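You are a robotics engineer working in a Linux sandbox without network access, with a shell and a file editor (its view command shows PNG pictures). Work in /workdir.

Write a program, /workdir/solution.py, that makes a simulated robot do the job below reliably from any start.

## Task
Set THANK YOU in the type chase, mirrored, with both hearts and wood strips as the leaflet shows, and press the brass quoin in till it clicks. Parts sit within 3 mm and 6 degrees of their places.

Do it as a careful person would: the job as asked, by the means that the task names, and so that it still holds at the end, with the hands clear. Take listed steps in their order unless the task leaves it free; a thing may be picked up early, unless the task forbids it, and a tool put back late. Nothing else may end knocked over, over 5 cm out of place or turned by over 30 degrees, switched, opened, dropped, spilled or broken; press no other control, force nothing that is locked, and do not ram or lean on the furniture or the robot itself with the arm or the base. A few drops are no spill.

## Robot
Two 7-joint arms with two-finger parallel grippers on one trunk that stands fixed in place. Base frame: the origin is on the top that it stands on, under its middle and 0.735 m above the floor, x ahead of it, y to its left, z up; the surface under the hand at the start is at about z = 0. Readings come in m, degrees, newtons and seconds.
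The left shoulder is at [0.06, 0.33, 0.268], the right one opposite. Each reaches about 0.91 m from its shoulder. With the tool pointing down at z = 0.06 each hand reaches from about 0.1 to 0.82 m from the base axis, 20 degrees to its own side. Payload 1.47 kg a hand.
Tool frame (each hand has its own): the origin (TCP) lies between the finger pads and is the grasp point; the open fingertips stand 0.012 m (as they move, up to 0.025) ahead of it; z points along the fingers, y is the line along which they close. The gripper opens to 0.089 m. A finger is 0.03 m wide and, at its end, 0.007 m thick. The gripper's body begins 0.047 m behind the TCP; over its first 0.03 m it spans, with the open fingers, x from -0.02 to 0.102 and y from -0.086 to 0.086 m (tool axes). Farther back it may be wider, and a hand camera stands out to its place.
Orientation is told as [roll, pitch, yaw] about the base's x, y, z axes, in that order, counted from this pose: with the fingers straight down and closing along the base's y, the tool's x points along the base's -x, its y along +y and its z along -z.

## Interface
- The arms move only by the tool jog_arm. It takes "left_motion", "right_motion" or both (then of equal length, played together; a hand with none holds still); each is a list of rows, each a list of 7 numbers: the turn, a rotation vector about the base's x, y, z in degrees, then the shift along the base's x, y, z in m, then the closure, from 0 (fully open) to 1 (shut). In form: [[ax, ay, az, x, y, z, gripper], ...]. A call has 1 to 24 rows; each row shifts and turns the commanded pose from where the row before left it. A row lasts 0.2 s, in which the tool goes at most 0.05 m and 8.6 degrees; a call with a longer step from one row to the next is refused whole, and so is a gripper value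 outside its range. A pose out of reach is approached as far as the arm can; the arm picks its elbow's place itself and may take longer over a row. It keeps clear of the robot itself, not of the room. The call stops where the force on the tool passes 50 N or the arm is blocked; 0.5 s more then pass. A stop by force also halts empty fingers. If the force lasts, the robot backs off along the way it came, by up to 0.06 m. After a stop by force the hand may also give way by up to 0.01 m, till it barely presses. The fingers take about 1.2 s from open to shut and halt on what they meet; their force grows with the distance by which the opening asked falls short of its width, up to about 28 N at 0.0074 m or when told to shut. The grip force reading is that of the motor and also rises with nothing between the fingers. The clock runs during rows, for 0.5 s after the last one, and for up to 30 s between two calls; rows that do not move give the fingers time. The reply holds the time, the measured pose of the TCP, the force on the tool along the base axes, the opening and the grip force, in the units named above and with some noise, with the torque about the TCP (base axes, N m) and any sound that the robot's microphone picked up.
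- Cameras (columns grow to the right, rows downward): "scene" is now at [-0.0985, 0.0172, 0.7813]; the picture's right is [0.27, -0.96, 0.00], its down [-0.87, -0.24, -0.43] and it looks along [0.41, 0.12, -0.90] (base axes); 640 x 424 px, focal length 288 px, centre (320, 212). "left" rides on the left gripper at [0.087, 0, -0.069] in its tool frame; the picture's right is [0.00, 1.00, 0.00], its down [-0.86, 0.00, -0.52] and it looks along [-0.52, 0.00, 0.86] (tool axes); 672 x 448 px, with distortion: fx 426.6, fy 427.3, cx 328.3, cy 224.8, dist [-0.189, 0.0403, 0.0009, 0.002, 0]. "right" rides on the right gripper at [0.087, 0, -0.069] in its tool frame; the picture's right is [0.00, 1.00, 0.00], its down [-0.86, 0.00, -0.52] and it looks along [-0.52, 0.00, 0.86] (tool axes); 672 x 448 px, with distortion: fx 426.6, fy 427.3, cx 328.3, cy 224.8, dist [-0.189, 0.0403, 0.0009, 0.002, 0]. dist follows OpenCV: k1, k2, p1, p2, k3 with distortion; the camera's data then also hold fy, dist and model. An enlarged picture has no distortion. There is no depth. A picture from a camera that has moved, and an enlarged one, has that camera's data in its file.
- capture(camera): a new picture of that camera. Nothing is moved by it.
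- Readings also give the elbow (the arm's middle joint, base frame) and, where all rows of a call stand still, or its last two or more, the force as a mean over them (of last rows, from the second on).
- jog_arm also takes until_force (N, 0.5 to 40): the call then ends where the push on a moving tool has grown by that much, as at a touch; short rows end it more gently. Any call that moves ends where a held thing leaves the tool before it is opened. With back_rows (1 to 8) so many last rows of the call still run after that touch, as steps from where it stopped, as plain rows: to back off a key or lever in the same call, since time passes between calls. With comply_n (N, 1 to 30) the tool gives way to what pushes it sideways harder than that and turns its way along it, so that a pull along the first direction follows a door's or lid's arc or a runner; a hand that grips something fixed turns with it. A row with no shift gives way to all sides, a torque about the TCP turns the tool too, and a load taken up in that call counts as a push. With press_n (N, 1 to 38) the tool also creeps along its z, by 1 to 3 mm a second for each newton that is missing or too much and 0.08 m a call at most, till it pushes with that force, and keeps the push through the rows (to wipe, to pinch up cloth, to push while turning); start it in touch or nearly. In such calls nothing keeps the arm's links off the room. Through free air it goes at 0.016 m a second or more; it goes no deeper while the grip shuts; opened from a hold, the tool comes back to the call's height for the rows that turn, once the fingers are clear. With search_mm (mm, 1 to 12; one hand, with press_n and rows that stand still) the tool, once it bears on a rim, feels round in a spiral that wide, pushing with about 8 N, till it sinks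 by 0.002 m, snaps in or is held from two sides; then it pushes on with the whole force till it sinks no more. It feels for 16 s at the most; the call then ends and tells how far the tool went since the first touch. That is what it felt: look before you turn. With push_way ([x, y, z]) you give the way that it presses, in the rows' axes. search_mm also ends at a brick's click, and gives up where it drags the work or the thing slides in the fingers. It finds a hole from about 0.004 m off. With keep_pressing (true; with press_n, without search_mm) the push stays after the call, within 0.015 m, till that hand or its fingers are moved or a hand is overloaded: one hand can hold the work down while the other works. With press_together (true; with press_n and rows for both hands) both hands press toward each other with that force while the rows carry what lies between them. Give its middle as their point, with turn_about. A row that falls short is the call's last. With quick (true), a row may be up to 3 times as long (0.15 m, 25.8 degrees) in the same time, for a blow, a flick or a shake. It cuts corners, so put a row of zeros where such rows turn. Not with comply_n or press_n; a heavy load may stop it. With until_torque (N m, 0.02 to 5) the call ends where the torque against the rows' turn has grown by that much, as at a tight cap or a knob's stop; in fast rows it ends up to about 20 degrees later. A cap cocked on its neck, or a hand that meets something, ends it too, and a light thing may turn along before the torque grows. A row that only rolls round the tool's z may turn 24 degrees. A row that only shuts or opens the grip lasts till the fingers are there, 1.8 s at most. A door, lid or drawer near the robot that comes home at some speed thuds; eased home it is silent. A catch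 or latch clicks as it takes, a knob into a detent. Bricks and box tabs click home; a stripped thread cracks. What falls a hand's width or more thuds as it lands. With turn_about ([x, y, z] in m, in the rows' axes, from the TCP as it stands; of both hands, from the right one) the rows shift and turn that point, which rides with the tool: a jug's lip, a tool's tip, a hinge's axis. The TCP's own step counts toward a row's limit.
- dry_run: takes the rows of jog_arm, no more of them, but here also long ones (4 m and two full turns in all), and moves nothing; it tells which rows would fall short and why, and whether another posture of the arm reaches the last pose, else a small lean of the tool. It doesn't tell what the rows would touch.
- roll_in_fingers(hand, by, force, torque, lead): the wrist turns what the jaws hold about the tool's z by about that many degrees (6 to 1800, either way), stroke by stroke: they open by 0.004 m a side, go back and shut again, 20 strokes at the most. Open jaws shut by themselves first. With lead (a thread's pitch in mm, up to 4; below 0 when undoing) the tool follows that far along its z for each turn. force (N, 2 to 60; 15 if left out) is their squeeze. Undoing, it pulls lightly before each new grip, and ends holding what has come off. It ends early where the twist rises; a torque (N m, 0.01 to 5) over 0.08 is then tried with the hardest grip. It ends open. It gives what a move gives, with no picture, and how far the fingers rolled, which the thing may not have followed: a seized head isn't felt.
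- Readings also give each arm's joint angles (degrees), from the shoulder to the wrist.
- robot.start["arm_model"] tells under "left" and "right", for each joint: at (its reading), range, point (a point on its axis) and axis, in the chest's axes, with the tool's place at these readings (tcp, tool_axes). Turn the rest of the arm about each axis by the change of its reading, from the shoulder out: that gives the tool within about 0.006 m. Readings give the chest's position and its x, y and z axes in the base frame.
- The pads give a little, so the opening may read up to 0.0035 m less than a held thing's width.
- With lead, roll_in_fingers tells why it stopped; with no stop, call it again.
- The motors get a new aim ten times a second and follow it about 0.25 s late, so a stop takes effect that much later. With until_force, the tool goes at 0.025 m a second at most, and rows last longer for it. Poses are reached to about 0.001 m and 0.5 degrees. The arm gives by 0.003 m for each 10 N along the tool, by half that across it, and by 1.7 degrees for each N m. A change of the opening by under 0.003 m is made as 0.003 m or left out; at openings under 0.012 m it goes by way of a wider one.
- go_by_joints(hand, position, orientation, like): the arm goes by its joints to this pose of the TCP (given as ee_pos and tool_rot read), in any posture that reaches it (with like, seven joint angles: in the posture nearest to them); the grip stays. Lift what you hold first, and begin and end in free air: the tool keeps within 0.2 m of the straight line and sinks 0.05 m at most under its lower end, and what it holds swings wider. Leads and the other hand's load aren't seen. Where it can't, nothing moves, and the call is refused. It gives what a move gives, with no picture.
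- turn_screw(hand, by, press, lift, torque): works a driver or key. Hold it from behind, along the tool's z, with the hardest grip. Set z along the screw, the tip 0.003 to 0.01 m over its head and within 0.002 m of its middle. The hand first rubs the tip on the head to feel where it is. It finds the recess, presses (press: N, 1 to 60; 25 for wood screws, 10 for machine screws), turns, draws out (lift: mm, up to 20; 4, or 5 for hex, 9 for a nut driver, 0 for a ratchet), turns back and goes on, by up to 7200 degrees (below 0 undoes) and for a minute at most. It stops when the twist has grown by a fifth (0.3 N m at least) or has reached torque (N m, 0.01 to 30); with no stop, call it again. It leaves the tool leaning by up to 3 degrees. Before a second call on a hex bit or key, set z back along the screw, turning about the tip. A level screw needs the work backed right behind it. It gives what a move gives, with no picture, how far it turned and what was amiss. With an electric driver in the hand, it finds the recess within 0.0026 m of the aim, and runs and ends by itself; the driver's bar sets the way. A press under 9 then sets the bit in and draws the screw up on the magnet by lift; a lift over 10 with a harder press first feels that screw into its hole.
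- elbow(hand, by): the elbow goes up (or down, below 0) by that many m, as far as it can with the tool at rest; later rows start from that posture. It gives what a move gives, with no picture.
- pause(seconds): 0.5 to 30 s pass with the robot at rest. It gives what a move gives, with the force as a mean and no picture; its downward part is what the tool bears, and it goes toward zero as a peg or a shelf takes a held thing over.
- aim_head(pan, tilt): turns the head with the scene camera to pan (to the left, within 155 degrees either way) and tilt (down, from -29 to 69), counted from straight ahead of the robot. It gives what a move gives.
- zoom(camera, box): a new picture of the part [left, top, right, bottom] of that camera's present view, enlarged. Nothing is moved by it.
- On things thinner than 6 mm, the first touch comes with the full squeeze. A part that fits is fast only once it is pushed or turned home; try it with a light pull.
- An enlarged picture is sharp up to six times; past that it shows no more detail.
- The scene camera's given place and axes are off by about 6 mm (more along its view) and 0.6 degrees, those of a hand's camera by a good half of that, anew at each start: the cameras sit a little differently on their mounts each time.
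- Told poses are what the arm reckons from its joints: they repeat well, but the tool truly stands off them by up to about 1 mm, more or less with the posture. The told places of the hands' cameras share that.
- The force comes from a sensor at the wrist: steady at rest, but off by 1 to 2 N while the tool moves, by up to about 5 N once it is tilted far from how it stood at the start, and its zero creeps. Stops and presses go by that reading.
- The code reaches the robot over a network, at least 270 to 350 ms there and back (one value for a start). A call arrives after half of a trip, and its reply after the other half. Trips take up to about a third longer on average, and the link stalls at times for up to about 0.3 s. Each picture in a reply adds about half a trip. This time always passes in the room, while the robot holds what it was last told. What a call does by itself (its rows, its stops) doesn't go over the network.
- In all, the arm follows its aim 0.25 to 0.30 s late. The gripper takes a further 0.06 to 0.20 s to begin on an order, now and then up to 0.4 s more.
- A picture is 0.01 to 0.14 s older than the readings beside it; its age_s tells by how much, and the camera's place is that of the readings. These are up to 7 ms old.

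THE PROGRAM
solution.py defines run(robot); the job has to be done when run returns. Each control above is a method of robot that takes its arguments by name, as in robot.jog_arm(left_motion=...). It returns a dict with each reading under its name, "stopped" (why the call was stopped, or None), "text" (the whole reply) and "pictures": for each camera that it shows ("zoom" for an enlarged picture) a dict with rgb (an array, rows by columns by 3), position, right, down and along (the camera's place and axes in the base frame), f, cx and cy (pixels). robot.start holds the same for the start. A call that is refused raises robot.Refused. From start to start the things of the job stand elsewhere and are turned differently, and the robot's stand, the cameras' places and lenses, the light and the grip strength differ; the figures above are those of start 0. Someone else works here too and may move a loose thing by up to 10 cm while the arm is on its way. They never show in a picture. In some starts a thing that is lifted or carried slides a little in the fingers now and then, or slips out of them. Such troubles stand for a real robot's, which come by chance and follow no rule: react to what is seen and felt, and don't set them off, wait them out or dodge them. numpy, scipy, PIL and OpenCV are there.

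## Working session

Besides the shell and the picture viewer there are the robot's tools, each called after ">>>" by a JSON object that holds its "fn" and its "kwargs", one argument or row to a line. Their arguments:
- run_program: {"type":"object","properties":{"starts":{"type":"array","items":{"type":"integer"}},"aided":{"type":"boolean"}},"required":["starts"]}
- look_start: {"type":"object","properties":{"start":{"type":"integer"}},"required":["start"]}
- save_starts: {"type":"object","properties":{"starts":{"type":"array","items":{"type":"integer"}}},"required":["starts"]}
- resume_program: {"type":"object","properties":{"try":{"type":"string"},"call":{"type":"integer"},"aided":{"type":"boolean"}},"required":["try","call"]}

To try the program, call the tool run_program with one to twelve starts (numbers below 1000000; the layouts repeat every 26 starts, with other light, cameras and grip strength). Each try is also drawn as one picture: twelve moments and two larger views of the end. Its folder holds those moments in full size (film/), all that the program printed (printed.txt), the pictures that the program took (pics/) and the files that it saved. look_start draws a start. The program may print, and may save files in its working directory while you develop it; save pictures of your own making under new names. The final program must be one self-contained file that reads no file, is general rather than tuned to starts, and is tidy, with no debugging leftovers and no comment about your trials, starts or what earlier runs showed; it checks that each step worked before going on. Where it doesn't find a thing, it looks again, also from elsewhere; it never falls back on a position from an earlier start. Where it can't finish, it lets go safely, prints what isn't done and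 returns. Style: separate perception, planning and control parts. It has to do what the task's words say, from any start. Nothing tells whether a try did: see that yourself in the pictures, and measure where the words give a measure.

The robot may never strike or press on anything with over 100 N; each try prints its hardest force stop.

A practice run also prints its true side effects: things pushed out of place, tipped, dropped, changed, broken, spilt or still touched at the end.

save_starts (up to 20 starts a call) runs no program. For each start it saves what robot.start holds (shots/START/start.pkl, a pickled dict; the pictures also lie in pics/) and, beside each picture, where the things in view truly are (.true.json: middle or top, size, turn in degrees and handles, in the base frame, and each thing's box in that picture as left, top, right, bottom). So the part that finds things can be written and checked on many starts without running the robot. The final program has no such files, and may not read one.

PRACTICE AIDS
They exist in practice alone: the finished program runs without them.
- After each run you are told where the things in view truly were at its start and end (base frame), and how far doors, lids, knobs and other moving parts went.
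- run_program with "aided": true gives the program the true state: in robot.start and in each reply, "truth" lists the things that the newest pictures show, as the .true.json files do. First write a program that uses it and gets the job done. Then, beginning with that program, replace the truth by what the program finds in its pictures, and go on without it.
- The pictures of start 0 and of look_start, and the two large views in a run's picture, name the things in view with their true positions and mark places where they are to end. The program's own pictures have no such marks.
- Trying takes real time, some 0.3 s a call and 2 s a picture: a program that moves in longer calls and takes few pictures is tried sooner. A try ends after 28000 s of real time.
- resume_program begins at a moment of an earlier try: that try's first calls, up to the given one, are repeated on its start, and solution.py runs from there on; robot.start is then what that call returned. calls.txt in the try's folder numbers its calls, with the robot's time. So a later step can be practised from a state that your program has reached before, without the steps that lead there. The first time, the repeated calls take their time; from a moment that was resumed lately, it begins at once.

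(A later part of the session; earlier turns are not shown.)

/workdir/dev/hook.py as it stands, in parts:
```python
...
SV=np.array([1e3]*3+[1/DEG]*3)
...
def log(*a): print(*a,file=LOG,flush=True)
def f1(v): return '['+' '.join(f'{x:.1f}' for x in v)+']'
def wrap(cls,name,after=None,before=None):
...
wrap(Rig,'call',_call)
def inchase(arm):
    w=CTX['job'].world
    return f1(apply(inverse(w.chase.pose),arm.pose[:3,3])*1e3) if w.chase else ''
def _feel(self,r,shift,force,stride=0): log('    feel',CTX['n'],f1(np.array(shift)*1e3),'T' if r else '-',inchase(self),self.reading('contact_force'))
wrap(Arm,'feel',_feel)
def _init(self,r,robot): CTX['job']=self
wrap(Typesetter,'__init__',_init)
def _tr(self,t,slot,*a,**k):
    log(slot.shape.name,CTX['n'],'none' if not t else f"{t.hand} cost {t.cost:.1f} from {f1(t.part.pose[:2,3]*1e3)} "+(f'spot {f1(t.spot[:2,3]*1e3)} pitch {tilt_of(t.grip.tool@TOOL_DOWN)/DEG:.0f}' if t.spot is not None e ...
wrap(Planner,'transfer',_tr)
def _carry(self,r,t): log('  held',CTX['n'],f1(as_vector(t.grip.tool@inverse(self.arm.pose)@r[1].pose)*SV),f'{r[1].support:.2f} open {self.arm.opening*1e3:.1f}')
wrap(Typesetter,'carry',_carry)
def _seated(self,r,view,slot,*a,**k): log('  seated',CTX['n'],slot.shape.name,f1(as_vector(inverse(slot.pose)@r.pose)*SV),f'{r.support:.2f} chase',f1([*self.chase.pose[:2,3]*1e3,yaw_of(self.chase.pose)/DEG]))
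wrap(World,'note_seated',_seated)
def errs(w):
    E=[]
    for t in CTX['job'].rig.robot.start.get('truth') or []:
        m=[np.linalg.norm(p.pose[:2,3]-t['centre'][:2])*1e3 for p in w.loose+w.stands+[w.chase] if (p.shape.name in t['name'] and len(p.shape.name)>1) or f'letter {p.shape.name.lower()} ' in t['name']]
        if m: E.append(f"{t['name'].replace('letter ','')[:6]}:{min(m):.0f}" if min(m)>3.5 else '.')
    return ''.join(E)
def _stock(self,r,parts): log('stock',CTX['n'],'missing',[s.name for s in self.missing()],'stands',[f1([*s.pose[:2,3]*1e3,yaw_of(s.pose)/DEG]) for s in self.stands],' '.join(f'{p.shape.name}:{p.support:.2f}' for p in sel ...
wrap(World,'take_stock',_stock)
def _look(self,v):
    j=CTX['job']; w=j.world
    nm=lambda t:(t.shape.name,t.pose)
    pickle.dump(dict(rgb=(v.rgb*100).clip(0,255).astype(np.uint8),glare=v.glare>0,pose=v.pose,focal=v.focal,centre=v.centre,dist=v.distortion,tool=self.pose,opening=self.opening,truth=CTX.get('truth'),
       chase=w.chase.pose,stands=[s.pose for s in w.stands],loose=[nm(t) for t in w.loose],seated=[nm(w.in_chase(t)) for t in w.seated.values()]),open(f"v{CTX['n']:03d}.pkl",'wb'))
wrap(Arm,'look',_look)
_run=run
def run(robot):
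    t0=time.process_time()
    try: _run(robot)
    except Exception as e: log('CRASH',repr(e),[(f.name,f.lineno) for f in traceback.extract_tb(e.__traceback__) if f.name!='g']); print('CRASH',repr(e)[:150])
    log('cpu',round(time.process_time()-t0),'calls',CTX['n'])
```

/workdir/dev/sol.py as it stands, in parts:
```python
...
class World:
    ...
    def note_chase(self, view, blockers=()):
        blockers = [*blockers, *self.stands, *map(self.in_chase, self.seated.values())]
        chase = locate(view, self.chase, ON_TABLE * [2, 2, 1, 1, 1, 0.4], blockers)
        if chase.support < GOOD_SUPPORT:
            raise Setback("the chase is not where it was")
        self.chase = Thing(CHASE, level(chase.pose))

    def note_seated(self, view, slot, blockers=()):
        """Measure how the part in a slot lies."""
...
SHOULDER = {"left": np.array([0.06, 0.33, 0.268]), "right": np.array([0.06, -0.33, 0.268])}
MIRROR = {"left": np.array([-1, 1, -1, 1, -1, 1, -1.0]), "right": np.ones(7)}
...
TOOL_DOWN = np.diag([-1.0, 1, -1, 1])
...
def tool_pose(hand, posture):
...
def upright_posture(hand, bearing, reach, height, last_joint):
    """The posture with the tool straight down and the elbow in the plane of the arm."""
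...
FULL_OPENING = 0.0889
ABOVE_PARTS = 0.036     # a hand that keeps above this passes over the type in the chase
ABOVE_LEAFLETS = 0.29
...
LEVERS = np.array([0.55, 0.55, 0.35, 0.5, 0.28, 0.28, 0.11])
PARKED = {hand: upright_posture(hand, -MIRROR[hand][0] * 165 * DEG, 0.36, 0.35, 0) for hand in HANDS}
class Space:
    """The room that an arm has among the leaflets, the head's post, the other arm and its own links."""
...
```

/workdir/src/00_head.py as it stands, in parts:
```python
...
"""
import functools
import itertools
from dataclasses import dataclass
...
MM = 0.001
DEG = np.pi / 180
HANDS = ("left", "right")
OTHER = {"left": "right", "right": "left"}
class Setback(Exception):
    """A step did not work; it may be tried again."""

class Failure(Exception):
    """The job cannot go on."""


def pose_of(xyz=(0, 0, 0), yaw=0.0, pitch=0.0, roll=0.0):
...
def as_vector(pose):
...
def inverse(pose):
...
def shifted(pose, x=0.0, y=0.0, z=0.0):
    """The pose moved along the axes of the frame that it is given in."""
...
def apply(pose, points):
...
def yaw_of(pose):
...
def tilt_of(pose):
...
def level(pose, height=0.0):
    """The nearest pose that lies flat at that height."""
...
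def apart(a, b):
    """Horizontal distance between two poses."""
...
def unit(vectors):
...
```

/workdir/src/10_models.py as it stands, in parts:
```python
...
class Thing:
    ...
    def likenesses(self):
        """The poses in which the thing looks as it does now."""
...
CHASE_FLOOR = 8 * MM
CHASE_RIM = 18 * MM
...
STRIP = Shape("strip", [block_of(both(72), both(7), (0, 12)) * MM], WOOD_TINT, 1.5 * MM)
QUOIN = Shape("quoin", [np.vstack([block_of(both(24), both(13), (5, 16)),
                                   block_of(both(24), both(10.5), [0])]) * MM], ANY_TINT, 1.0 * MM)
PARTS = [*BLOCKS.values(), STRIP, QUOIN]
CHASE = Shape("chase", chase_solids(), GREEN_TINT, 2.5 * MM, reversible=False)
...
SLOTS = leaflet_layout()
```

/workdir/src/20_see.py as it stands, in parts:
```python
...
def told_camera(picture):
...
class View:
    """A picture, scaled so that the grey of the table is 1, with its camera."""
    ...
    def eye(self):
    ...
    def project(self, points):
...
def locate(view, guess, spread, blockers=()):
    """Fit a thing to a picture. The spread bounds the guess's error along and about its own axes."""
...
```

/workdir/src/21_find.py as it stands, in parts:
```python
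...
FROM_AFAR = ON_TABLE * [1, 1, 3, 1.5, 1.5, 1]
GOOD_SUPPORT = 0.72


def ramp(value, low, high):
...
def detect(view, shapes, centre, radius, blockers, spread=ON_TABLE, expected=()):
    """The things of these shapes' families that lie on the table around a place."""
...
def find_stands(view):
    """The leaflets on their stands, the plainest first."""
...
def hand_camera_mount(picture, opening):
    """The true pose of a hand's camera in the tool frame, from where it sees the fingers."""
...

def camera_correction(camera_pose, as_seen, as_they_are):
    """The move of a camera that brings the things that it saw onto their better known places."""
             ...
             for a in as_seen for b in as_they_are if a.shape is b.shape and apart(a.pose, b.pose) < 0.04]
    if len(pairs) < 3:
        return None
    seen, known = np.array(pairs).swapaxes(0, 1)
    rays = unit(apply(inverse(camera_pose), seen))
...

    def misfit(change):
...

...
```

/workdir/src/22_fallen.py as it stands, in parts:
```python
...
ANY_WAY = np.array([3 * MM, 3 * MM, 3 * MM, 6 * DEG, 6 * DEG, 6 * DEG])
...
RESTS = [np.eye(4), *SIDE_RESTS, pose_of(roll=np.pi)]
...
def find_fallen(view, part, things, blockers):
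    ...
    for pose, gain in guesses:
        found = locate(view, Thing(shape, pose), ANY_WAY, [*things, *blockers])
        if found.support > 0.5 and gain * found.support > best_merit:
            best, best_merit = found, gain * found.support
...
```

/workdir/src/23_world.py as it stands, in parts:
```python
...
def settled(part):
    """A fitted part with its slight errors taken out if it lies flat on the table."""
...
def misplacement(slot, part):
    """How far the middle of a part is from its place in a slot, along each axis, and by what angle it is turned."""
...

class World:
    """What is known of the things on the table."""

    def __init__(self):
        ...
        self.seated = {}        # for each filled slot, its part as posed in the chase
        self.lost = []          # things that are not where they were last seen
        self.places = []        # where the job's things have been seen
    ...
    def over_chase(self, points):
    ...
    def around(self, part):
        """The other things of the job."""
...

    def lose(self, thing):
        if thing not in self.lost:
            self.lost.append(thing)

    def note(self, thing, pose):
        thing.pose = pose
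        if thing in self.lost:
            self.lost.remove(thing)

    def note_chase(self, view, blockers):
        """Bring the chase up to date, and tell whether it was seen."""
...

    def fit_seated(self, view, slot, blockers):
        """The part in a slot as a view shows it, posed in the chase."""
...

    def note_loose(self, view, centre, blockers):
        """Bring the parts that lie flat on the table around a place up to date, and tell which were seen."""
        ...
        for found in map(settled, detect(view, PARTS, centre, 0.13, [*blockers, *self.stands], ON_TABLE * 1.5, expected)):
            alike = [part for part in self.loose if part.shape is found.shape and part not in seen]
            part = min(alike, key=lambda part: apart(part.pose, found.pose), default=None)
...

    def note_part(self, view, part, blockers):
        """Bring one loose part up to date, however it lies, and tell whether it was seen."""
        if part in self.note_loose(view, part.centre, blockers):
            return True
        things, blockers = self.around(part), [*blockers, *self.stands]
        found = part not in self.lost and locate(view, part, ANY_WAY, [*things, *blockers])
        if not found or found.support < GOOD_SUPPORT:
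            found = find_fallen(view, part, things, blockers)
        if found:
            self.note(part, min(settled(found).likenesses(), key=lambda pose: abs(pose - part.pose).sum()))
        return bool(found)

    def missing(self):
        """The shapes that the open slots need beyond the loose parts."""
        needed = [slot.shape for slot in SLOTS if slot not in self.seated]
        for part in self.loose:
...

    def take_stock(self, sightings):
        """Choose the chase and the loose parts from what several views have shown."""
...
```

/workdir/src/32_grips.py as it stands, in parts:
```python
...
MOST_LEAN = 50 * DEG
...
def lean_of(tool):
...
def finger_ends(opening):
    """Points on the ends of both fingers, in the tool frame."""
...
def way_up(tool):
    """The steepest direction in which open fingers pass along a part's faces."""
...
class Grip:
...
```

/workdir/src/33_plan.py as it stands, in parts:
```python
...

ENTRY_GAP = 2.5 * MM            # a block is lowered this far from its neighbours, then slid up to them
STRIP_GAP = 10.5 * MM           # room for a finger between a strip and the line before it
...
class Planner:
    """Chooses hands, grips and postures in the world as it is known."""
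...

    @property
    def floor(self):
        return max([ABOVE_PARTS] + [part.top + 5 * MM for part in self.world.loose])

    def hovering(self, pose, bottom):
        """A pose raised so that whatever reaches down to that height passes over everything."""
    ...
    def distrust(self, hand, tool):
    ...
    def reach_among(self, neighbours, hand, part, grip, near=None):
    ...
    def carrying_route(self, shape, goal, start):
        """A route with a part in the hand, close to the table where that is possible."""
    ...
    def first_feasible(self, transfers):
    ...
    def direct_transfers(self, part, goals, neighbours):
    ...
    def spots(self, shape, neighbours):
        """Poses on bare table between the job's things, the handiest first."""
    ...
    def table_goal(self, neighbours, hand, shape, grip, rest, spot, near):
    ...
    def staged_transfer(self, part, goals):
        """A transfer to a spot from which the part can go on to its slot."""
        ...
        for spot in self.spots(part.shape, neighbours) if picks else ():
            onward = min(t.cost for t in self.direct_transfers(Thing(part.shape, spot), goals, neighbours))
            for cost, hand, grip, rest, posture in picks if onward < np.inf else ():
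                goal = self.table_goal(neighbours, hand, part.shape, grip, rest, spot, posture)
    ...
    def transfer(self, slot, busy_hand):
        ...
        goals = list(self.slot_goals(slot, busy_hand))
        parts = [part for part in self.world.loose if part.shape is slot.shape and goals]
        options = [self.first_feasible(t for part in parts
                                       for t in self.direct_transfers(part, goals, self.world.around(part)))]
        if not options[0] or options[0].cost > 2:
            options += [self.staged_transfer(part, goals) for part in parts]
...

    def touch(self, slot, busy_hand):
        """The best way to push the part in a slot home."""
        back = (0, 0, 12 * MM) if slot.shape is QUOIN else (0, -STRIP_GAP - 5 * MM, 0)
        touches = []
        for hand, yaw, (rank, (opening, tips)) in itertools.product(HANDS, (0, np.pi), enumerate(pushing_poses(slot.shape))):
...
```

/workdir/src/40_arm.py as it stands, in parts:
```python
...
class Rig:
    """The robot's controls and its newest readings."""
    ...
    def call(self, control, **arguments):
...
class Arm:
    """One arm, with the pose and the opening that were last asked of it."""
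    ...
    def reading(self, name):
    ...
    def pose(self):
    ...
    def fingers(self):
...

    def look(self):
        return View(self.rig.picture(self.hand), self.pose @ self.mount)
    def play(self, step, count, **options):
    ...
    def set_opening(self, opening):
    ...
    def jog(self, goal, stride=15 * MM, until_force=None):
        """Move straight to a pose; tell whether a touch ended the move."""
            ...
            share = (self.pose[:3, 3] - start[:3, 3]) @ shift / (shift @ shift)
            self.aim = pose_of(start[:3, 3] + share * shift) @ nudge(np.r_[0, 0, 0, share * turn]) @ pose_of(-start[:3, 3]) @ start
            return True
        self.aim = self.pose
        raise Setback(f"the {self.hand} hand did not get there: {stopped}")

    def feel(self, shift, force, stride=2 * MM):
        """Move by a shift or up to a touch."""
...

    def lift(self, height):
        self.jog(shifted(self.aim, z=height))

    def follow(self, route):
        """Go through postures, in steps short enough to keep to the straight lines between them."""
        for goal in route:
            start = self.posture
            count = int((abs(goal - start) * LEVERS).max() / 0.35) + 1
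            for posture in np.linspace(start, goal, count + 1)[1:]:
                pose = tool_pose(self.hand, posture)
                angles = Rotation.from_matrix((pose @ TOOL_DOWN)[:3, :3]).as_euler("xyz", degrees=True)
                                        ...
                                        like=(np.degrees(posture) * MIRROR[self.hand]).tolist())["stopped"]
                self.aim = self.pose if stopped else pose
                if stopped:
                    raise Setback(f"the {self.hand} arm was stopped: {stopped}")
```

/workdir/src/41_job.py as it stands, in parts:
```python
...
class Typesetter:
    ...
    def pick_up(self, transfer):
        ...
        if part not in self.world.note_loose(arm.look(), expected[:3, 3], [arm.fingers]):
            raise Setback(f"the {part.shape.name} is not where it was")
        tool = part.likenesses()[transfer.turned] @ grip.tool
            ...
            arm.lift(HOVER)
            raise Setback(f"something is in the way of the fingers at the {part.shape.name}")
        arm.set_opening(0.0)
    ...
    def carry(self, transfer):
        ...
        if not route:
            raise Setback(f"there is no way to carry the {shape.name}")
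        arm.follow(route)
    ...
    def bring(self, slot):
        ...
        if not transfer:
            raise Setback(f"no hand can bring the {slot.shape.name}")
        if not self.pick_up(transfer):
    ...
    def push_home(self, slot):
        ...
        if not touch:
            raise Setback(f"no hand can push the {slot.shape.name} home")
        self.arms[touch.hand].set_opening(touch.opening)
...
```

```bash
cd /workdir && python3 - <<'EOF'
p='src/00_head.py'; s=open(p).read()
s=s.replace('''class Failure(Exception):''','''class Slip(Setback):
    """A part has left the fingers."""


class Failure(Exception):''')
s=s.replace("import functools\n","import contextlib\nimport functools\n")
open(p,'w').write(s)

p='src/23_world.py'; s=open(p).read()
s=s.replace("self.lost = []          # things that are not where they were last seen","self.lost = {}          # things that are not where they were last seen, and whether they may have fallen")
s=s.replace('''    def lose(self, thing):
        if thing not in self.lost:
            self.lost.append(thing)

    def note(self, thing, pose):
        thing.pose = pose
        if thing in self.lost:
            self.lost.remove(thing)
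''','''    def note(self, thing, pose):
        thing.pose = pose
        self.lost.pop(thing, None)
''')
a=s.index('    def note_part('); b=s.index('    def missing(')
s=s[:a]+'''    def note_part(self, view, part, blockers):
        """Bring one loose part up to date, however it lies, and tell whether it was seen."""
        if part in self.note_loose(view, part.centre, blockers):
            return True
        things, blockers, found = self.around(part), [*blockers, *self.stands], None
        if self.lost.get(part):
            found = find_fallen(view, part, things, blockers)
        elif part not in self.lost:
            found = locate(view, part, ANY_WAY, [*things, *blockers])
            found = found if found.support > FAIR_SUPPORT else None
        if found:
            self.note(part, min(settled(found).likenesses(), key=lambda pose: abs(pose - part.pose).sum()))
        return bool(found)

'''+s[b:]
a=s.index('    def take_stock(')
s=s[:a]+'''    def take_stock(self, sightings, known_before):
        """Choose the chase and the loose parts from what several views have shown. Parts that none showed are lost."""
        sightings = sorted(sightings, key=lambda thing: -thing.support)
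        chase = next((thing for thing in sightings if thing.shape is CHASE), None)
        self.chase, self.loose, self.lost = chase and Thing(CHASE, level(chase.pose)), [], {}
        if not chase:
            return
        on_table = [Thing(part.shape, level(part.pose), part.support) for part in sightings if not self.over_chase(part.centre)]
        for part in on_table + known_before:
            if part.shape in self.missing() and all(apart(part.pose, other.pose) > 0.02 for other in self.loose):
                self.loose.append(part)
        self.lost = {part: True for part in known_before if part in self.loose}
        self.places += [thing.pose[:2, 3] for thing in [self.chase, *self.loose] if thing not in self.lost]

    def all_in_sight(self):
        return bool(self.chase) and not self.missing() and not self.lost


'''
open(p,'w').write(s)

p='src/21_find.py'; s=open(p).read()
s=s.replace("GOOD_SUPPORT = 0.72\n","GOOD_SUPPORT = 0.72\nFAIR_SUPPORT = 0.55\n")
s=s.replace('''    if len(pairs) < 3:
        return None
''','''    if len(pairs) < 3:
        return np.eye(4)
''')
open(p,'w').write(s)
p='src/22_fallen.py'; s=open(p).read()
s=s.replace("found.support > 0.5 and","found.support > FAIR_SUPPORT and")
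open(p,'w').write(s)

p='src/33_plan.py'; s=open(p).read()
s=s.replace('''        parts = [part for part in self.world.loose if part.shape is slot.shape and goals]
        options = [self.first_feasible(t for part in parts
''','''        parts = [part for part in self.world.loose if part.shape is slot.shape and goals]
        parts = [part for part in parts if self.world.over_chase(part.centre)] or parts
        options = [self.first_feasible(t for part in parts
''')
s=s.replace('''            onward = min(t.cost for t in self.direct_transfers(Thing(part.shape, spot), goals, neighbours))
''','''            onward = min((t.cost for t in self.direct_transfers(Thing(part.shape, spot), goals, neighbours)), default=0)
''')
s=s.replace('''    def touch(self, slot, busy_hand):
        """The best way to push the part in a slot home."""
        back = (0, 0, 12 * MM) if slot.shape is QUOIN else (0, -STRIP_GAP - 5 * MM, 0)
''','''    def aside(self, part, hand, grip, posture):
        """A goal on the table, close by, for a part that is in the hand."""
        neighbours, tool = self.world.around(part), tool_pose(hand, posture)
        rest = min(RESTS, key=lambda rest: lean_of(rest @ grip.tool) + (rest is not RESTS[0]) * MOST_LEAN)
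        goals = [self.table_goal(neighbours, hand, part.shape, grip, rest, spot, posture) for spot in self.spots(part.shape, neighbours)]
        goals = sorted((goal for goal in goals if goal.posture is not None), key=lambda goal: goal.cost + 3 * apart(goal.pose, tool))
        return next((goal for goal in goals[:4] if self.carrying_route(part.shape, goal, posture)), None)

    def viewpoints(self, place, busy_hand, posture):
        """Hands and postures for looking down at a place from different sides, the handiest first."""
        options = []
        for yaw in np.arange(6) * np.pi / 3:
            tools = [pose_of((*place[:2], height), yaw) @ pose_of((-short, 0, 0)) @ TOOL_DOWN
                     for height, short in ((0.12, 0), (0.13, 0.05), (0.22, 0.09))]
            found = []
            for hand, (rank, tool) in itertools.product(HANDS, enumerate(tools)):
                there, cost = self.space(hand, FULL_OPENING).reach(tool, [])
                if there is not None:
                    effort = abs(there - posture) @ LEVERS if hand == busy_hand else 2
                    found.append((cost + 0.5 * rank + effort + self.distrust(hand, tool), hand, there))
            options += sorted(found, key=lambda option: option[0])[:1]
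        return [option[1:] for option in sorted(options, key=lambda option: option[0])]

    def touch(self, slot, busy_hand):
        """The best way to push the part in a slot home."""
        offset = misplacement(slot, self.world.seated[slot])[0]
        back = offset + (0, 0, 8 * MM) if slot.shape is QUOIN else (0, offset[1] - 4 * MM, 0)
''')
s=s.replace("ENTRY_GAP = 2.5 * MM            #","ENTRY_GAP = 4 * MM              #")
open(p,'w').write(s)

p='src/40_arm.py'; s=open(p).read()
s=s.replace('''        self.aim = self.pose
        raise Setback(f"the {self.hand} hand did not get there: {stopped}")
''','''        return self.give_up(stopped or "it fell short")

    def give_up(self, reason):
        self.aim = self.pose
        raise (Slip if "left the tool" in reason else Setback)(f"the {self.hand} hand did not get there: {reason}")
''')
s=s.replace('''                self.aim = self.pose if stopped else pose
                if stopped:
                    raise Setback(f"the {self.hand} arm was stopped: {stopped}")
''','''                self.aim = pose
                if stopped:
                    self.give_up(stopped)
''')
s=s.replace('''    def lift(self, height):
        self.jog(shifted(self.aim, z=height))
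''','''    def lift(self, height):
        if height > 2 * MM:
            self.jog(shifted(self.aim, z=height))

    def press(self, force):
        """Press along the fingers for a moment; return the reply's text."""
        reply = self.play(np.zeros(6), 8, press_n=force)
        self.aim = self.pose
        return reply["text"]
''')
s=s.replace('''    def look(self):''','''    @property
    def holds_something(self):
        return self.aimed_opening == 0 and self.opening > 6 * MM

    def look(self):''')
open(p,'w').write(s)
EOF
cat > src/41_look.py <<'EOF'
# =============================================================================
# Control: getting about and looking
# =============================================================================

def zoom_box(view, point, half_width):
    """The part of a picture that shows so much to either side of a point."""
    half = half_width * view.focal[0] / ((point - view.eye) @ view.pose[:3, 2]) * view.size / view.size[0]
    middle = np.clip(view.project(point), half, view.size - half)
    return np.r_[middle - half, middle + half].tolist()


class Scout:
    """Moves the empty hands about and keeps the world up to date. One arm works while the other is parked."""

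    def __init__(self, robot):
        self.rig, self.world = Rig(robot), World()
        self.planner = Planner(self.world)
        self.arms = {hand: Arm(self.rig, hand) for hand in HANDS}
        self.arm = self.arms["left"]
        self.scene_correction = np.eye(4)
        self.random = np.random.default_rng(0)

    @contextlib.contextmanager
    def attempt(self, hand, tool):
        """Have the planner avoid a pose of the tool if it leads to a setback."""
        try:
            yield
        except Setback as setback:
            if not isinstance(setback, Slip):
                self.planner.letdowns.append((hand, tool))
            raise

    def travel(self, hand, posture, opening):
        """Bring an empty hand to a posture and an opening; it is never wider on the way."""
        if hand != self.arm.hand:
            self.park()
            self.arm = self.arms[hand]
        arm = self.arm
        arm.set_opening(min(opening, arm.aimed_opening))
        if abs((posture - arm.posture) * LEVERS).max() > 0.03 or abs(arm.pose - tool_pose(hand, posture)).max() > 0.01:
            route = self.planner.space(hand, arm.aimed_opening).route(arm.posture, posture)
            if not route:
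                raise Setback(f"the {hand} arm finds no way")
            arm.follow(route)
        arm.set_opening(opening)

    def park(self):
        self.travel(self.arm.hand, PARKED[self.arm.hand], self.arm.aimed_opening)

    def park_both(self):
        """Take both arms out of the way, high above whatever stands on the table."""
        for arm in self.arms.values():
            arm.lift(0.35 - arm.pose[2, 3])
        waiting = sorted(self.arms.values(), key=lambda arm: -abs(arm.pose[1, 3]))
        for arm in waiting * 2:
            space = Space(arm.hand, [], FULL_OPENING, (), self.arms[OTHER[arm.hand]].posture, ABOVE_LEAFLETS)
            route = arm in waiting and space.route(arm.posture, PARKED[arm.hand])
            if route:
                arm.follow(route)
                waiting.remove(arm)
        if waiting:
            raise Failure("the arms are in each other's way")

    def scene_view(self, picture):
        return View(picture, self.scene_correction @ told_camera(picture))

    def scene_pictures(self):
        """The whole scene, the table ahead, and enlarged pieces of it."""
        whole = self.rig.picture("scene")
        view = self.scene_view(whole)
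        boxes = [zoom_box(view, np.array([x, y, 0]), 0.32) for x in (0.1, 0.42) for y in (0.25, -0.25)]
        return [whole] + [self.rig.picture("scene", box) for box in [[120, 0, 520, 265], *boxes]]

    def sightings(self, view, blockers=()):
        return detect(view, [*PARTS, CHASE], view.middle, 0.42, [*blockers, *self.world.stands], FROM_AFAR)

    def scene_sightings(self, pictures):
        return [thing for picture in pictures[1:] for thing in self.sightings(self.scene_view(picture))]

    def prepare(self):
        """Calibrate the cameras, find the leaflets and take stock."""
        self.park_both()
        self.rig.call("aim_head", pan=0, tilt=62)
        pictures = self.scene_pictures()
        rough = self.scene_sightings(pictures)
        if not rough:
            raise Setback("none of the job's things is to be seen")
        middle = np.median([thing.pose[:2, 3] for thing in rough], axis=0)
        close = []
        for hand, arm in self.arms.items():
            outward = middle - SHOULDER[hand][:2]
            reach = np.clip(np.linalg.norm(outward) + 0.14, 0.36, 0.62)
            arm.follow([upright_posture(hand, np.arctan2(outward[1], outward[0]), reach, 0.33, 0)])
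            picture = self.rig.picture(hand)
            arm.mount = hand_camera_mount(picture, FULL_OPENING)
            close += self.sightings(View(picture, arm.pose @ arm.mount), [arm.fingers])
            arm.follow([PARKED[hand]])
        self.scene_correction = camera_correction(told_camera(pictures[0]), rough, close)
        self.world.stands = find_stands(self.scene_view(pictures[1]))
        if not self.world.stands:
            raise Setback("the leaflet is not to be seen")
        self.take_stock(close + self.scene_sightings(pictures))

    def take_stock(self, sightings):
        """Take stock, and look from elsewhere while something is missing."""
        world, known_before = self.world, self.world.loose
        world.take_stock(sightings, known_before)
        middle = world.chase.centre if world.chase else np.zeros(3)
        hands = sorted(HANDS, key=lambda hand: np.linalg.norm(SHOULDER[hand] - middle))
        for hand, bearing in itertools.product(hands, np.radians([110, 30, -45]) + self.random.uniform(-0.15, 0.15)):
            if not world.all_in_sight():
                self.travel(hand, upright_posture(hand, -MIRROR[hand][0] * bearing, 0.33, 0.33, 0), FULL_OPENING)
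                sightings += self.sightings(self.arm.look(), [self.arm.fingers])
                world.take_stock(sightings, known_before)
        if not world.all_in_sight():
            raise Setback("some of the job's things are not to be seen")

    def survey(self):
        self.park()
        self.take_stock(self.scene_sightings(self.scene_pictures()))

    def views_of(self, place):
        """Look at a place from one side after another."""
        for hand, posture in self.planner.viewpoints(place, self.arm.hand, self.arm.posture):
            with self.attempt(hand, tool_pose(hand, posture)):
                self.travel(hand, posture, FULL_OPENING)
            yield self.arm.look()

    def search(self, thing):
        """Look for a thing around the place where it was lost, and then all over the table."""
        world = self.world
        for view in itertools.islice(self.views_of(thing.centre), 4):
            blockers = [self.arm.fingers]
            if apart(thing.pose, world.chase.pose) < 0.15 and world.note_chase(view, blockers):
                world.review_open_line(view, blockers)
            if thing not in world.lost or thing is not world.chase and world.note_part(view, thing, blockers):
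                return
        self.survey()


EOF
cat > src/42_job.py <<'EOF'
# =============================================================================
# Control: the job
# =============================================================================

TOUCH = 2.0             # newtons
PRESSING_FORCES = (12, 22, 30, 38)
MOST_STEPS = 120
MOST_SETBACKS = 30


class Typesetter(Scout):
    """Works through the leaflet. Each step is chosen from the state of things, so any step can be tried again."""

    def __init__(self, robot):
        super().__init__(robot)
        self.held, self.grip = None, None
        self.locked = False

    # ---- taking and letting go ----

    def in_hand(self):
        return Thing(self.held.shape, self.arm.pose @ inverse(self.grip.tool))

    def rise(self):
        """Go up to where the hand and what it holds pass over everything."""
        arm = self.arm
        if self.held:
            arm.lift(self.planner.floor + 10 * MM - self.in_hand().bottom)
        else:
            height = self.planner.floor + 20 * MM - apply(arm.pose, finger_ends(arm.opening))[:, 2].min()
            if height > 8 * MM:
                arm.jog(shifted(arm.aim, *way_up(arm.pose) * height / way_up(arm.pose)[2]))

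    def check_grip(self):
        if not -4 * MM < self.arm.opening - self.grip.width < 2 * MM:
            raise Slip(f"the hand does not hold the {self.held.shape.name} as it should")

    def release(self):
        """Let go of the held part, which is then loose where the hand had it."""
        self.held.pose = self.in_hand().pose
        if self.arm.holds_something:
            self.arm.set_opening(self.arm.opening + 5 * MM)
        self.held = None

    def pick_up(self, transfer):
        """Take a part, unless a close look calls for a new plan; tell whether it was taken."""
        part, hand, grip, planned = transfer.part, transfer.goal.hand, transfer.goal.grip, transfer.part.pose
        with self.attempt(hand, part.likenesses()[transfer.turned] @ grip.tool):
            self.travel(hand, transfer.posture, grip.opening)
        arm = self.arm
        if not self.world.note_part(arm.look(), part, [arm.fingers]):
            self.world.lost[part] = tilt_of(part.pose) > DEG
            raise Setback(f"the {part.shape.name} is not where it was")
        taken = Thing(part.shape, part.likenesses()[transfer.turned])
        if (apart(part.pose, planned) > 0.01 or abs(part.pose - planned).max() > 0.15
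                or self.planner.reach_among(self.world.around(part), hand, taken, grip, arm.posture)[0] is None):
            return False
        tool = taken.pose @ grip.tool
        with self.attempt(hand, tool):
            arm.jog(shifted(tool, *way_up(tool) * 0.026))
            if arm.feel(-way_up(tool) * 0.026, TOUCH) and arm.pose[2, 3] > tool[2, 3] + 2 * MM:
                self.world.lost[part] = True
                raise Setback(f"something is in the way of the fingers at the {part.shape.name}")
            arm.set_opening(0.0)
            if not -4 * MM < arm.opening - grip.width < 2 * MM:
                arm.set_opening(max(grip.opening, arm.opening + 5 * MM))
                self.world.lost[part] = True
                raise Setback(f"the fingers did not get hold of the {part.shape.name}")
        self.held, self.grip, part.pose = part, grip, taken.pose
        self.rise()
        self.check_grip()
        return True

    def carry(self, goal):
        """Bring the held part over a goal, see how it sits in the fingers, and return the view from there."""
        arm, shape = self.arm, self.held.shape
        route = self.planner.carrying_route(shape, goal, arm.posture)
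        if not route:
            raise Setback(f"there is no way to carry the {shape.name}")
        arm.follow(route)
        view = arm.look()
        if not arm.holds_something:
            raise Slip(f"the {shape.name} has slipped out")
        seen = locate_held(view, shape, arm.pose, self.grip.tool, arm.fingers)
        self.grip = Grip(inverse(seen.pose) @ arm.pose, self.grip.width)
        return view

    def lower_to(self, height):
        """Lower the held part until it is at a height or meets something; tell how far above the height it is."""
        self.arm.feel((0, 0, height - Thing(self.held.shape, self.arm.aim @ inverse(self.grip.tool)).bottom), TOUCH)
        return self.in_hand().bottom - height

    def set_down(self, goal):
        part, arm = self.held, self.arm
        with self.attempt(goal.hand, goal.pose @ goal.grip.tool):
            view = self.carry(goal)
            self.world.note_loose(view, goal.pose[:3, 3], [arm.fingers, self.in_hand()], but=part)
            arm.jog(shifted(goal.pose @ self.grip.tool, z=self.planner.floor))
            if self.lower_to(-2 * MM) > 12 * MM:
                raise Setback(f"something is in the way of the {part.shape.name}")
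        self.release()
        self.rise()
        if tilt_of(goal.pose) < DEG:
            part.pose = level(part.pose)
        else:
            self.world.lost[part] = True

    def put_aside(self):
        """Deal with a part that a setback has left in the hand, or that has fallen out of it."""
        if self.arm.holds_something:
            goal = self.planner.aside(self.held, self.arm.hand, self.grip, self.arm.posture)
            if not goal:
                raise Failure(f"there is no place to put the {self.held.shape.name} down")
            self.set_down(goal)
        else:
            self.world.lost[self.held] = True
            self.release()

    # ---- filling the chase ----

    def slide_in(self, slot):
        """Lower a block beside its place and slide it up to the block before it and to the line behind."""
        arm, chase = self.arm, self.world.chase.pose
        along, back = (chase[:3, axis] * (ENTRY_GAP + 3.5 * MM) for axis in (0, 1))
        last = SLOTS[SLOTS.index(slot) + 1].shape is STRIP
        if self.lower_to(CHASE_RIM + 3 * MM if last else CHASE_FLOOR + 1.5 * MM) > 2.5 * MM:
            raise Setback(f"something is in the way of the {slot.shape.name}")
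        arm.feel(along, TOUCH, 0.5 * MM)
        if last and self.lower_to(CHASE_FLOOR + 1.5 * MM) > 2.5 * MM:
            raise Setback(f"the {slot.shape.name} does not fit in at the end of its line")
        arm.feel(back, TOUCH, 0.5 * MM)

    def seat(self, goal):
        part, arm, world, slot = self.held, self.arm, self.world, goal.slot
        with self.attempt(goal.hand, world.chase.pose @ goal.pose @ goal.grip.tool):
            view = self.carry(goal)
        slid = as_vector(self.grip.tool @ inverse(goal.grip.tool))
        if abs(slid[:3]).max() > 3 * MM or abs(slid[3:]).max() > 5 * DEG:
            raise Setback(f"the {part.shape.name} has shifted in the fingers")
        planned, world.lost[world.chase] = world.chase.pose, False
        if not world.note_chase(view, [arm.fingers, self.in_hand()]) or abs(world.chase.pose - planned).max() > 0.02:
            raise Setback("the chase is not where it was")
        entry = world.in_chase(Thing(part.shape, goal.pose))
        world.lost[world.chase] = False
        with self.attempt(goal.hand, entry.pose @ goal.grip.tool):
            arm.jog(shifted(entry.pose @ self.grip.tool, z=ABOVE_PARTS - entry.bottom))
            if slot.shape.glyph:
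                self.slide_in(slot)
            if entry.bottom > CHASE_FLOOR + MM:
                short = self.lower_to(entry.bottom)
            else:
                short = self.lower_to(CHASE_FLOOR - 3 * MM) - 3 * MM
            if short > (8 * MM if slot.shape is QUOIN else 3 * MM):
                raise Setback(f"the {part.shape.name} does not go down")
        self.release()
        self.rise()
        world.loose.remove(part)
        world.seated[slot] = Thing(part.shape, level(inverse(world.chase.pose) @ part.pose, max(short, 0) + CHASE_FLOOR))
        self.inspect(slot)

    def inspect(self, slot):
        """Check that the part in a slot lies there as it should."""
        world = self.world
        for view in itertools.chain([self.arm.look()], itertools.islice(self.views_of(world.in_chase(slot).centre), 2)):
            if world.note_chase(view, [self.arm.fingers]) and world.note_seated(view, slot, [self.arm.fingers]):
                if lies_in(slot, world.seated[slot]):
                    return
                break
        world.unseat(slot)
        raise Setback(f"the {slot.shape.name} does not lie in its place")

    def bring(self, slot):
        """Bring a part to a slot or nearer to it, or clear the chase of a stray one."""
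        world = self.world
        strays = [part for part in world.loose if world.over_chase(part.centre)]
        if len(strays) == 1 and strays[0].shape is slot.shape:
            if slot.shape is STRIP and world.adopt(slot, strays[0]):
                return
            strays = []
        transfer = self.planner.staged_transfer(strays[-1], []) if strays else self.planner.transfer(slot, self.arm.hand)
        if not transfer:
            world.lost.update({part: True for part in strays or world.loose if strays or part.shape is slot.shape})
            raise Setback(f"no hand can bring the {slot.shape.name}")
        if self.pick_up(transfer):
            (self.seat if transfer.goal.slot else self.set_down)(transfer.goal)

    def push_home(self, slot):
        touch = self.planner.touch(slot, self.arm.hand)
        if not touch:
            raise Failure(f"no hand can push the {slot.shape.name} home")
        with self.attempt(touch.hand, self.world.chase.pose @ touch.start):
            self.travel(touch.hand, touch.posture, touch.opening)
            self.world.lost[self.world.chase] = False
            if not self.world.note_chase(self.arm.look(), [self.arm.fingers]):
                raise Setback("the chase is not where it was")
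            start, end = self.world.chase.pose @ touch.start, self.world.chase.pose @ touch.end
            (self.push_strip if slot.shape is STRIP else self.press_quoin)(start, end)
        self.rise()
        self.world.seated[slot] = Thing(slot.shape, slot.pose)
        self.inspect(slot)

    def push_strip(self, start, end):
        arm, way = self.arm, unit(end[:3, 3] - start[:3, 3])
        arm.jog(shifted(start, z=0.022))
        if arm.feel((0, 0, -0.022), TOUCH) and arm.pose[2, 3] > start[2, 3] + 3 * MM:
            raise Setback("the finger does not get behind the strip")
        arm.jog(shifted(end, *way * 3 * MM + [0, 0, arm.aim[2, 3] - end[2, 3]]), MM, 4.0)
        arm.jog(shifted(arm.aim, *-way * 2 * MM))

    def press_quoin(self, start, end):
        arm = self.arm
        arm.jog(start)
        arm.feel((0, 0, end[2, 3] - start[2, 3] - 2 * MM), TOUCH, MM)
        self.locked = any("click" in arm.press(force) for force in PRESSING_FORCES)
        if not self.locked:
            raise Setback("the quoin did not click")

    # ---- the whole job ----

    def is_done(self, slot):
        part = self.world.seated.get(slot)
        if not part or slot.shape is QUOIN:
            return bool(part) and self.locked
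        return slot.shape is not STRIP or misplacement(slot, part)[0][1] > -2 * MM

    def step(self):
        """Do the next thing that needs doing."""
        world, slot = self.world, next(slot for slot in SLOTS if not self.is_done(slot))
        if not world.stands:
            return self.prepare()
        if self.arm.holds_something or not self.held:
            self.rise()
        if self.held:
            return self.put_aside()
        if not world.chase or world.missing():
            return self.survey()
        if world.lost:
            return self.search(next(iter(world.lost)))
        return self.push_home(slot) if slot in world.seated else self.bring(slot)

    def work(self):
        setbacks = 0
        for _ in range(MOST_STEPS):
            if all(map(self.is_done, SLOTS)):
                return
            try:
                self.step()
            except Setback as setback:
                setbacks += 1
                print(f"Setback: {setback}.")
                if setbacks > MOST_SETBACKS:
                    break
        raise Failure("too much has gone wrong")

    def clear_hands(self):
        """Put down whatever is still held, and take the hand away."""
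        with contextlib.suppress(Setback):
            if self.held and self.arm.holds_something:
                self.lower_to(-2 * MM)
        with contextlib.suppress(Setback):
            if self.held:
                self.release()
            if self.world.stands:
                self.rise()
                self.park()


def run(robot):
    typesetter = Typesetter(robot)
    try:
        typesetter.work()
        print("The type is set and the quoin has clicked.")
    except Failure as failure:
        undone = ", ".join(slot.shape.name for slot in SLOTS if not typesetter.is_done(slot))
        print(f"Stopped, as {failure}. Not done: {undone}.")
    typesetter.clear_hands()
EOF
rm src/41_job.py
python3 - <<'EOF'
p='/workdir/src/23_world.py'; s=open(p).read()
s=s.replace('''class World:
''','''def lies_in(slot, part):
    """Whether a part lies well in its slot; a strip or the quoin may still need its push."""
    offset, turn = misplacement(slot, part)
    if slot.shape is STRIP:
        return abs(offset[[0, 2]]).max() < 4 * MM and -16 * MM < offset[1] < 3 * MM and turn < 8 * DEG
    if slot.shape is QUOIN:
        return abs(offset[:2]).max() < 3 * MM and offset[2] < 8 * MM and turn < 10 * DEG
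    return abs(offset).max() < 2.5 * MM and turn < 3.5 * DEG


class World:
''')
a=s.index('    def fit_seated('); b=s.index('    def note_loose(')
s=s[:a]+'''    def note_seated(self, view, slot, blockers, least_support=FAIR_SUPPORT):
        """Bring the part in a slot up to date, and tell whether it was seen."""
        others = [self.in_chase(part) for other, part in self.seated.items() if other is not slot]
        spread = [3 * MM, 3 * MM, 3 * MM, 3 * DEG, DEG if slot.shape is STRIP else 3 * DEG, 2 * DEG]
        part = locate(view, self.in_chase(self.seated[slot]), spread, [*blockers, self.chase, *others])
        if part.support > least_support:
            self.seated[slot] = Thing(slot.shape, inverse(self.chase.pose) @ part.pose, part.support)
        return part.support > least_support

    def review_open_line(self, view, blockers):
        """Take back those parts of the unfinished line that something has pushed out of place."""
        filled = [slot for slot in SLOTS if slot in self.seated]
        for slot in itertools.takewhile(lambda slot: slot.shape.glyph, filled[::-1]):
            if self.note_seated(view, slot, blockers, 0.85) and not lies_in(slot, self.seated[slot]):
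                self.unseat(slot)

    def unseat(self, slot):
        """Count the part in a slot, and those after it, as loose again."""
        for later in [other for other in SLOTS[SLOTS.index(slot):] if other in self.seated]:
            self.loose.append(self.in_chase(self.seated.pop(later)))
            if later is slot:
                self.lost[self.loose[-1]] = True

    def adopt(self, slot, part):
        """Count a loose part as seated if it happens to lie in the slot, and tell whether it does."""
        in_chase = Thing(part.shape, inverse(self.chase.pose) @ part.pose)
        if lies_in(slot, in_chase):
            self.loose.remove(part)
            self.seated[slot] = in_chase
        return slot in self.seated

'''+s[b:]
s=s.replace("def note_loose(self, view, centre, blockers):","def note_loose(self, view, centre, blockers, but=None):")
s=s.replace("if part.shape is found.shape and part not in seen]","if part.shape is found.shape and part not in [but, *seen]]")
open(p,'w').write(s)
p='/workdir/src/21_find.py'; s=open(p).read()
s=s.replace('''def camera_correction(''','''def locate_held(view, shape, tool, tool_in_part, fingers):
    """A part between the fingers, which may have slid or turned along their pads."""
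    expected, axes = Thing(shape, tool @ inverse(tool_in_part)), abs(tool_in_part[:3, :3])
    fits = [locate(view, expected, np.r_[axes @ [slide, 1.5 * MM, slide], axes @ [0.5 * DEG, turn, 0.7 * DEG]], [fingers])
            for slide, turn in ((3 * MM, 4 * DEG), (10 * MM, 20 * DEG))]
    return fits[1] if fits[1].support > fits[0].support + 0.05 else fits[0]


def camera_correction(''')
open(p,'w').write(s)

p='/workdir/dev/hook.py'; s=open(p).read()
a=s.index('def inchase('); b=s.index('def errs(')
s=s[:a]+'''def inchase(arm):
    w=CTX['job'].world
    return f1(apply(inverse(w.chase.pose),arm.pose[:3,3])*1e3) if w.chase else ''
def _feel(self,r,shift,force,stride=0): log('    feel',CTX['n'],f1(np.array(shift)*1e3),'T' if r else '-',inchase(self),self.reading('contact_force'))
wrap(Arm,'feel',_feel)
def _press(self,r,force): log('   press',CTX['n'],force,inchase(self),self.reading('contact_force'),'click' in r)
wrap(Arm,'press',_press)
def _init(self,r,robot): CTX['job']=self
wrap(Typesetter,'__init__',_init)
def _tr(self,t):
    g=t.goal
    log(t.part.shape.name,CTX['n'],f"{g.hand[0]} {t.cost:.1f} from {(t.part.centre*1e3).round().astype(int).tolist()} t{tilt_of(t.part.pose)/DEG:.0f}"+(f' to {(g.pose[:2,3]*1e3).round().astype(int).tolist()} t{tilt_of(g.pose)/DEG:.0f} lean {lean_of(t.part.pose@g.grip.tool)/DEG:.0f}' if not g.slot else ''))
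wrap(Typesetter,'pick_up',before=_tr)
_lh=locate_held
def locate_held(view,shape,tool,tip,fingers):
    r=_lh(view,shape,tool,tip,fingers); log('  held',CTX['n'],f1(as_vector(tip@inverse(tool)@r.pose)*SV),f'{r.support:.2f}'); return r
_ff=find_fallen
def find_fallen(view,part,things,blockers):
    r=_ff(view,part,things,blockers); log('  FALLEN',CTX['n'],part.shape.name,r and (f1(r.centre*1e3),round(yaw_of(r.pose)/DEG),round(tilt_of(r.pose)/DEG),round(r.support,2)),
      [(t['centre'],t['yaw'],t['tilt']) for t in CTX.get('truth') or [] if np.linalg.norm(np.array(t['centre'])-part.centre)<0.1 and (f'letter {part.shape.name.lower()} ' in t['name'] or len(part.shape.name)>1 and part.shape.name in t['name'])]); return r
def _seated(self,ok,view,slot,*a,**k):
    r=self.seated[slot]; o,t=misplacement(slot,r); log('  seated',CTX['n'],slot.shape.name,f1(o*1e3),f'{t/DEG:.1f} {r.support:.2f}' if ok else 'UNSEEN')
wrap(World,'note_seated',_seated)
_print=print
def print(*a,**k):
    if 'file' not in k: log('>>',CTX['n'],*a)
    else: _print(*a,**k)
'''+s[b:]
s=s.replace("def _stock(self,r,parts):","def _stock(self,r,parts,kb):").replace("); print('CRASH'","); _print('CRASH'")
s=s.replace("loose=[nm(t) for t in w.loose],","loose=[nm(t) for t in w.loose],lost=[w.lost.get(t) for t in w.loose],held=j.held and nm(j.in_hand()),")
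s=s.replace("chase=w.chase.pose,","chase=w.chase.pose if w.chase else np.eye(4),")
open(p,'w').write(s)
EOF
python3 build.py dev/hook.py
```

```text
2259 lines
```

>>> {"fn": "run_program", "kwargs": {
  "starts": [1,2],
  "aided": true
}}

```text
start 1: the program ran to its end; ended at 1445 s after 703 calls; force stops 0; side effects: none; picture: runs/025_start1/film.png
truly, at the start (base frame, m): type chase middle [0.308, -0.231, 0.009], turned -161.0 degrees; letter t type block middle [0.095, 0.07, 0.012], turned -104.0 degrees; letter h type block middle [0.391, -0.526, 0.012], turned -37.0 degrees; letter a type block middle [0.334, 0.017, 0.012], turned -80.0 degrees; letter n type block middle [0.135, -0.42, 0.012], turned -157.0 degrees; letter k type block middle [0.087, -0.027, 0.012], turned 85.0 degrees; wood furniture strip middle [0.206, 0.01, 0.006], turned 8.0 degrees; heart type block middle [0.203, -0.397, 0.012], turned -67.0 degrees; letter y type block middle [0.159, -0.143, 0.012], turned -78.0 degrees; letter o type block middle [0.346, -0.434, 0.012], turned 66.0 degrees; letter u type block middle [0.152, 0.139, 0.012], turned 145.0 degrees; heart type block middle [0.119, -0.255, 0.012], turned -64.0 degrees; wood furniture strip middle [0.143, -0.529, 0.006], turned -58.0 degrees; brass spring quoin middle [0.437, 0.111, 0.009], turned -89.0 degrees; type leaflet middle [0.534, -0.32, 0.133], turned -90.0 degrees; chipboard spacer middle [0.395, 0.175, 0.011], turned -90.0 degrees
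truly, at the end (base frame, m): type chase middle [0.308, -0.231, 0.009], turned -161.0 degrees; letter t type block middle [0.268, -0.297, 0.02], turned -161.0 degrees; letter h type block middle [0.294, -0.288, 0.02], turned 19.0 degrees; letter a type block middle [0.322, -0.278, 0.02], turned -161.0 degrees; letter n type block middle [0.352, -0.268, 0.02], turned -161.0 degrees; letter k type block middle [0.379, -0.258, 0.02], turned -161.0 degrees; wood furniture strip middle [0.316, -0.251, 0.014], turned 19.0 degrees; heart type block middle [0.249, -0.244, 0.02], turned -161.0 degrees; letter y type block middle [0.276, -0.235, 0.02], turned -161.0 degrees; letter o type block middle [0.307, -0.224, 0.02], turned -161.0 degrees; letter u type block middle [0.336, -0.214, 0.02], turned -161.0 degrees; heart type block middle [0.362, -0.205, 0.02], turned -161.0 degrees; wood furniture strip middle [0.296, -0.198, 0.014], turned -161.0 degrees; brass spring quoin middle [0.29, -0.178, 0.017], turned -161.0 degrees

start 2: the program ran to its end; ended at 1706 s after 811 calls; force stops 0; side effects: none; picture: runs/025_start2/film.png
truly, at the start (base frame, m): type chase middle [0.28, 0.133, 0.009], turned -88.0 degrees; letter t type block middle [0.112, 0.2, 0.012], turned -178.0 degrees; letter h type block middle [0.354, -0.066, 0.012], turned -14.0 degrees; letter a type block middle [0.092, 0.117, 0.012], turned 136.0 degrees; letter n type block middle [0.252, -0.039, 0.012], turned -79.0 degrees; letter k type block middle [0.307, 0.35, 0.012], turned 154.0 degrees; wood furniture strip middle [0.197, 0.315, 0.006], turned -53.0 degrees; heart type block middle [0.37, -0.168, 0.012], turned -73.0 degrees; letter y type block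 middle [0.424, 0.269, 0.012], turned -111.0 degrees; letter o type block middle [0.17, -0.133, 0.012], turned 92.0 degrees; letter u type block middle [0.36, -0.004, 0.012], turned -2.0 degrees; heart type block middle [0.184, -0.05, 0.012], turned -38.0 degrees; wood furniture strip middle [0.262, -0.243, 0.006], turned -128.0 degrees; brass spring quoin middle [0.373, 0.336, 0.009], turned 102.0 degrees; type leaflet middle [0.534, -0.02, 0.133], turned -90.0 degrees; chipboard spacer middle [0.395, 0.475, 0.011], turned -90.0 degrees
truly, at the end (base frame, m): type chase middle [0.28, 0.133, 0.009], turned -88.0 degrees; letter t type block middle [0.331, 0.074, 0.02], turned -88.0 degrees; letter h type block middle [0.33, 0.102, 0.02], turned -88.0 degrees; letter a type block middle [0.329, 0.133, 0.02], turned -88.0 degrees; letter n type block middle [0.328, 0.164, 0.02], turned -88.0 degrees; letter k type block middle [0.327, 0.193, 0.02], turned -88.0 degrees; wood furniture strip middle [0.245, 0.131, 0.014], turned 92.0 degrees; heart type block middle [0.271, 0.192, 0.02], turned -88.0 degrees; letter y type block middle [0.274, 0.101, 0.02], turned -88.0 degrees; letter o type block middle [0.273, 0.133, 0.02], turned -88.0 degrees; letter u type block middle [0.272, 0.164, 0.02], turned -88.0 degrees; heart type block middle [0.275, 0.072, 0.02], turned -88.0 degrees; wood furniture strip middle [0.301, 0.134, 0.014], turned -88.0 degrees; brass spring quoin middle [0.224, 0.131, 0.017], turned -88.0 degrees; type leaflet middle [0.534, -0.02, 0.133], turned -90.0 degrees; chipboard spacer middle [0.395, 0.475, 0.011], turned -90.0 degrees
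```

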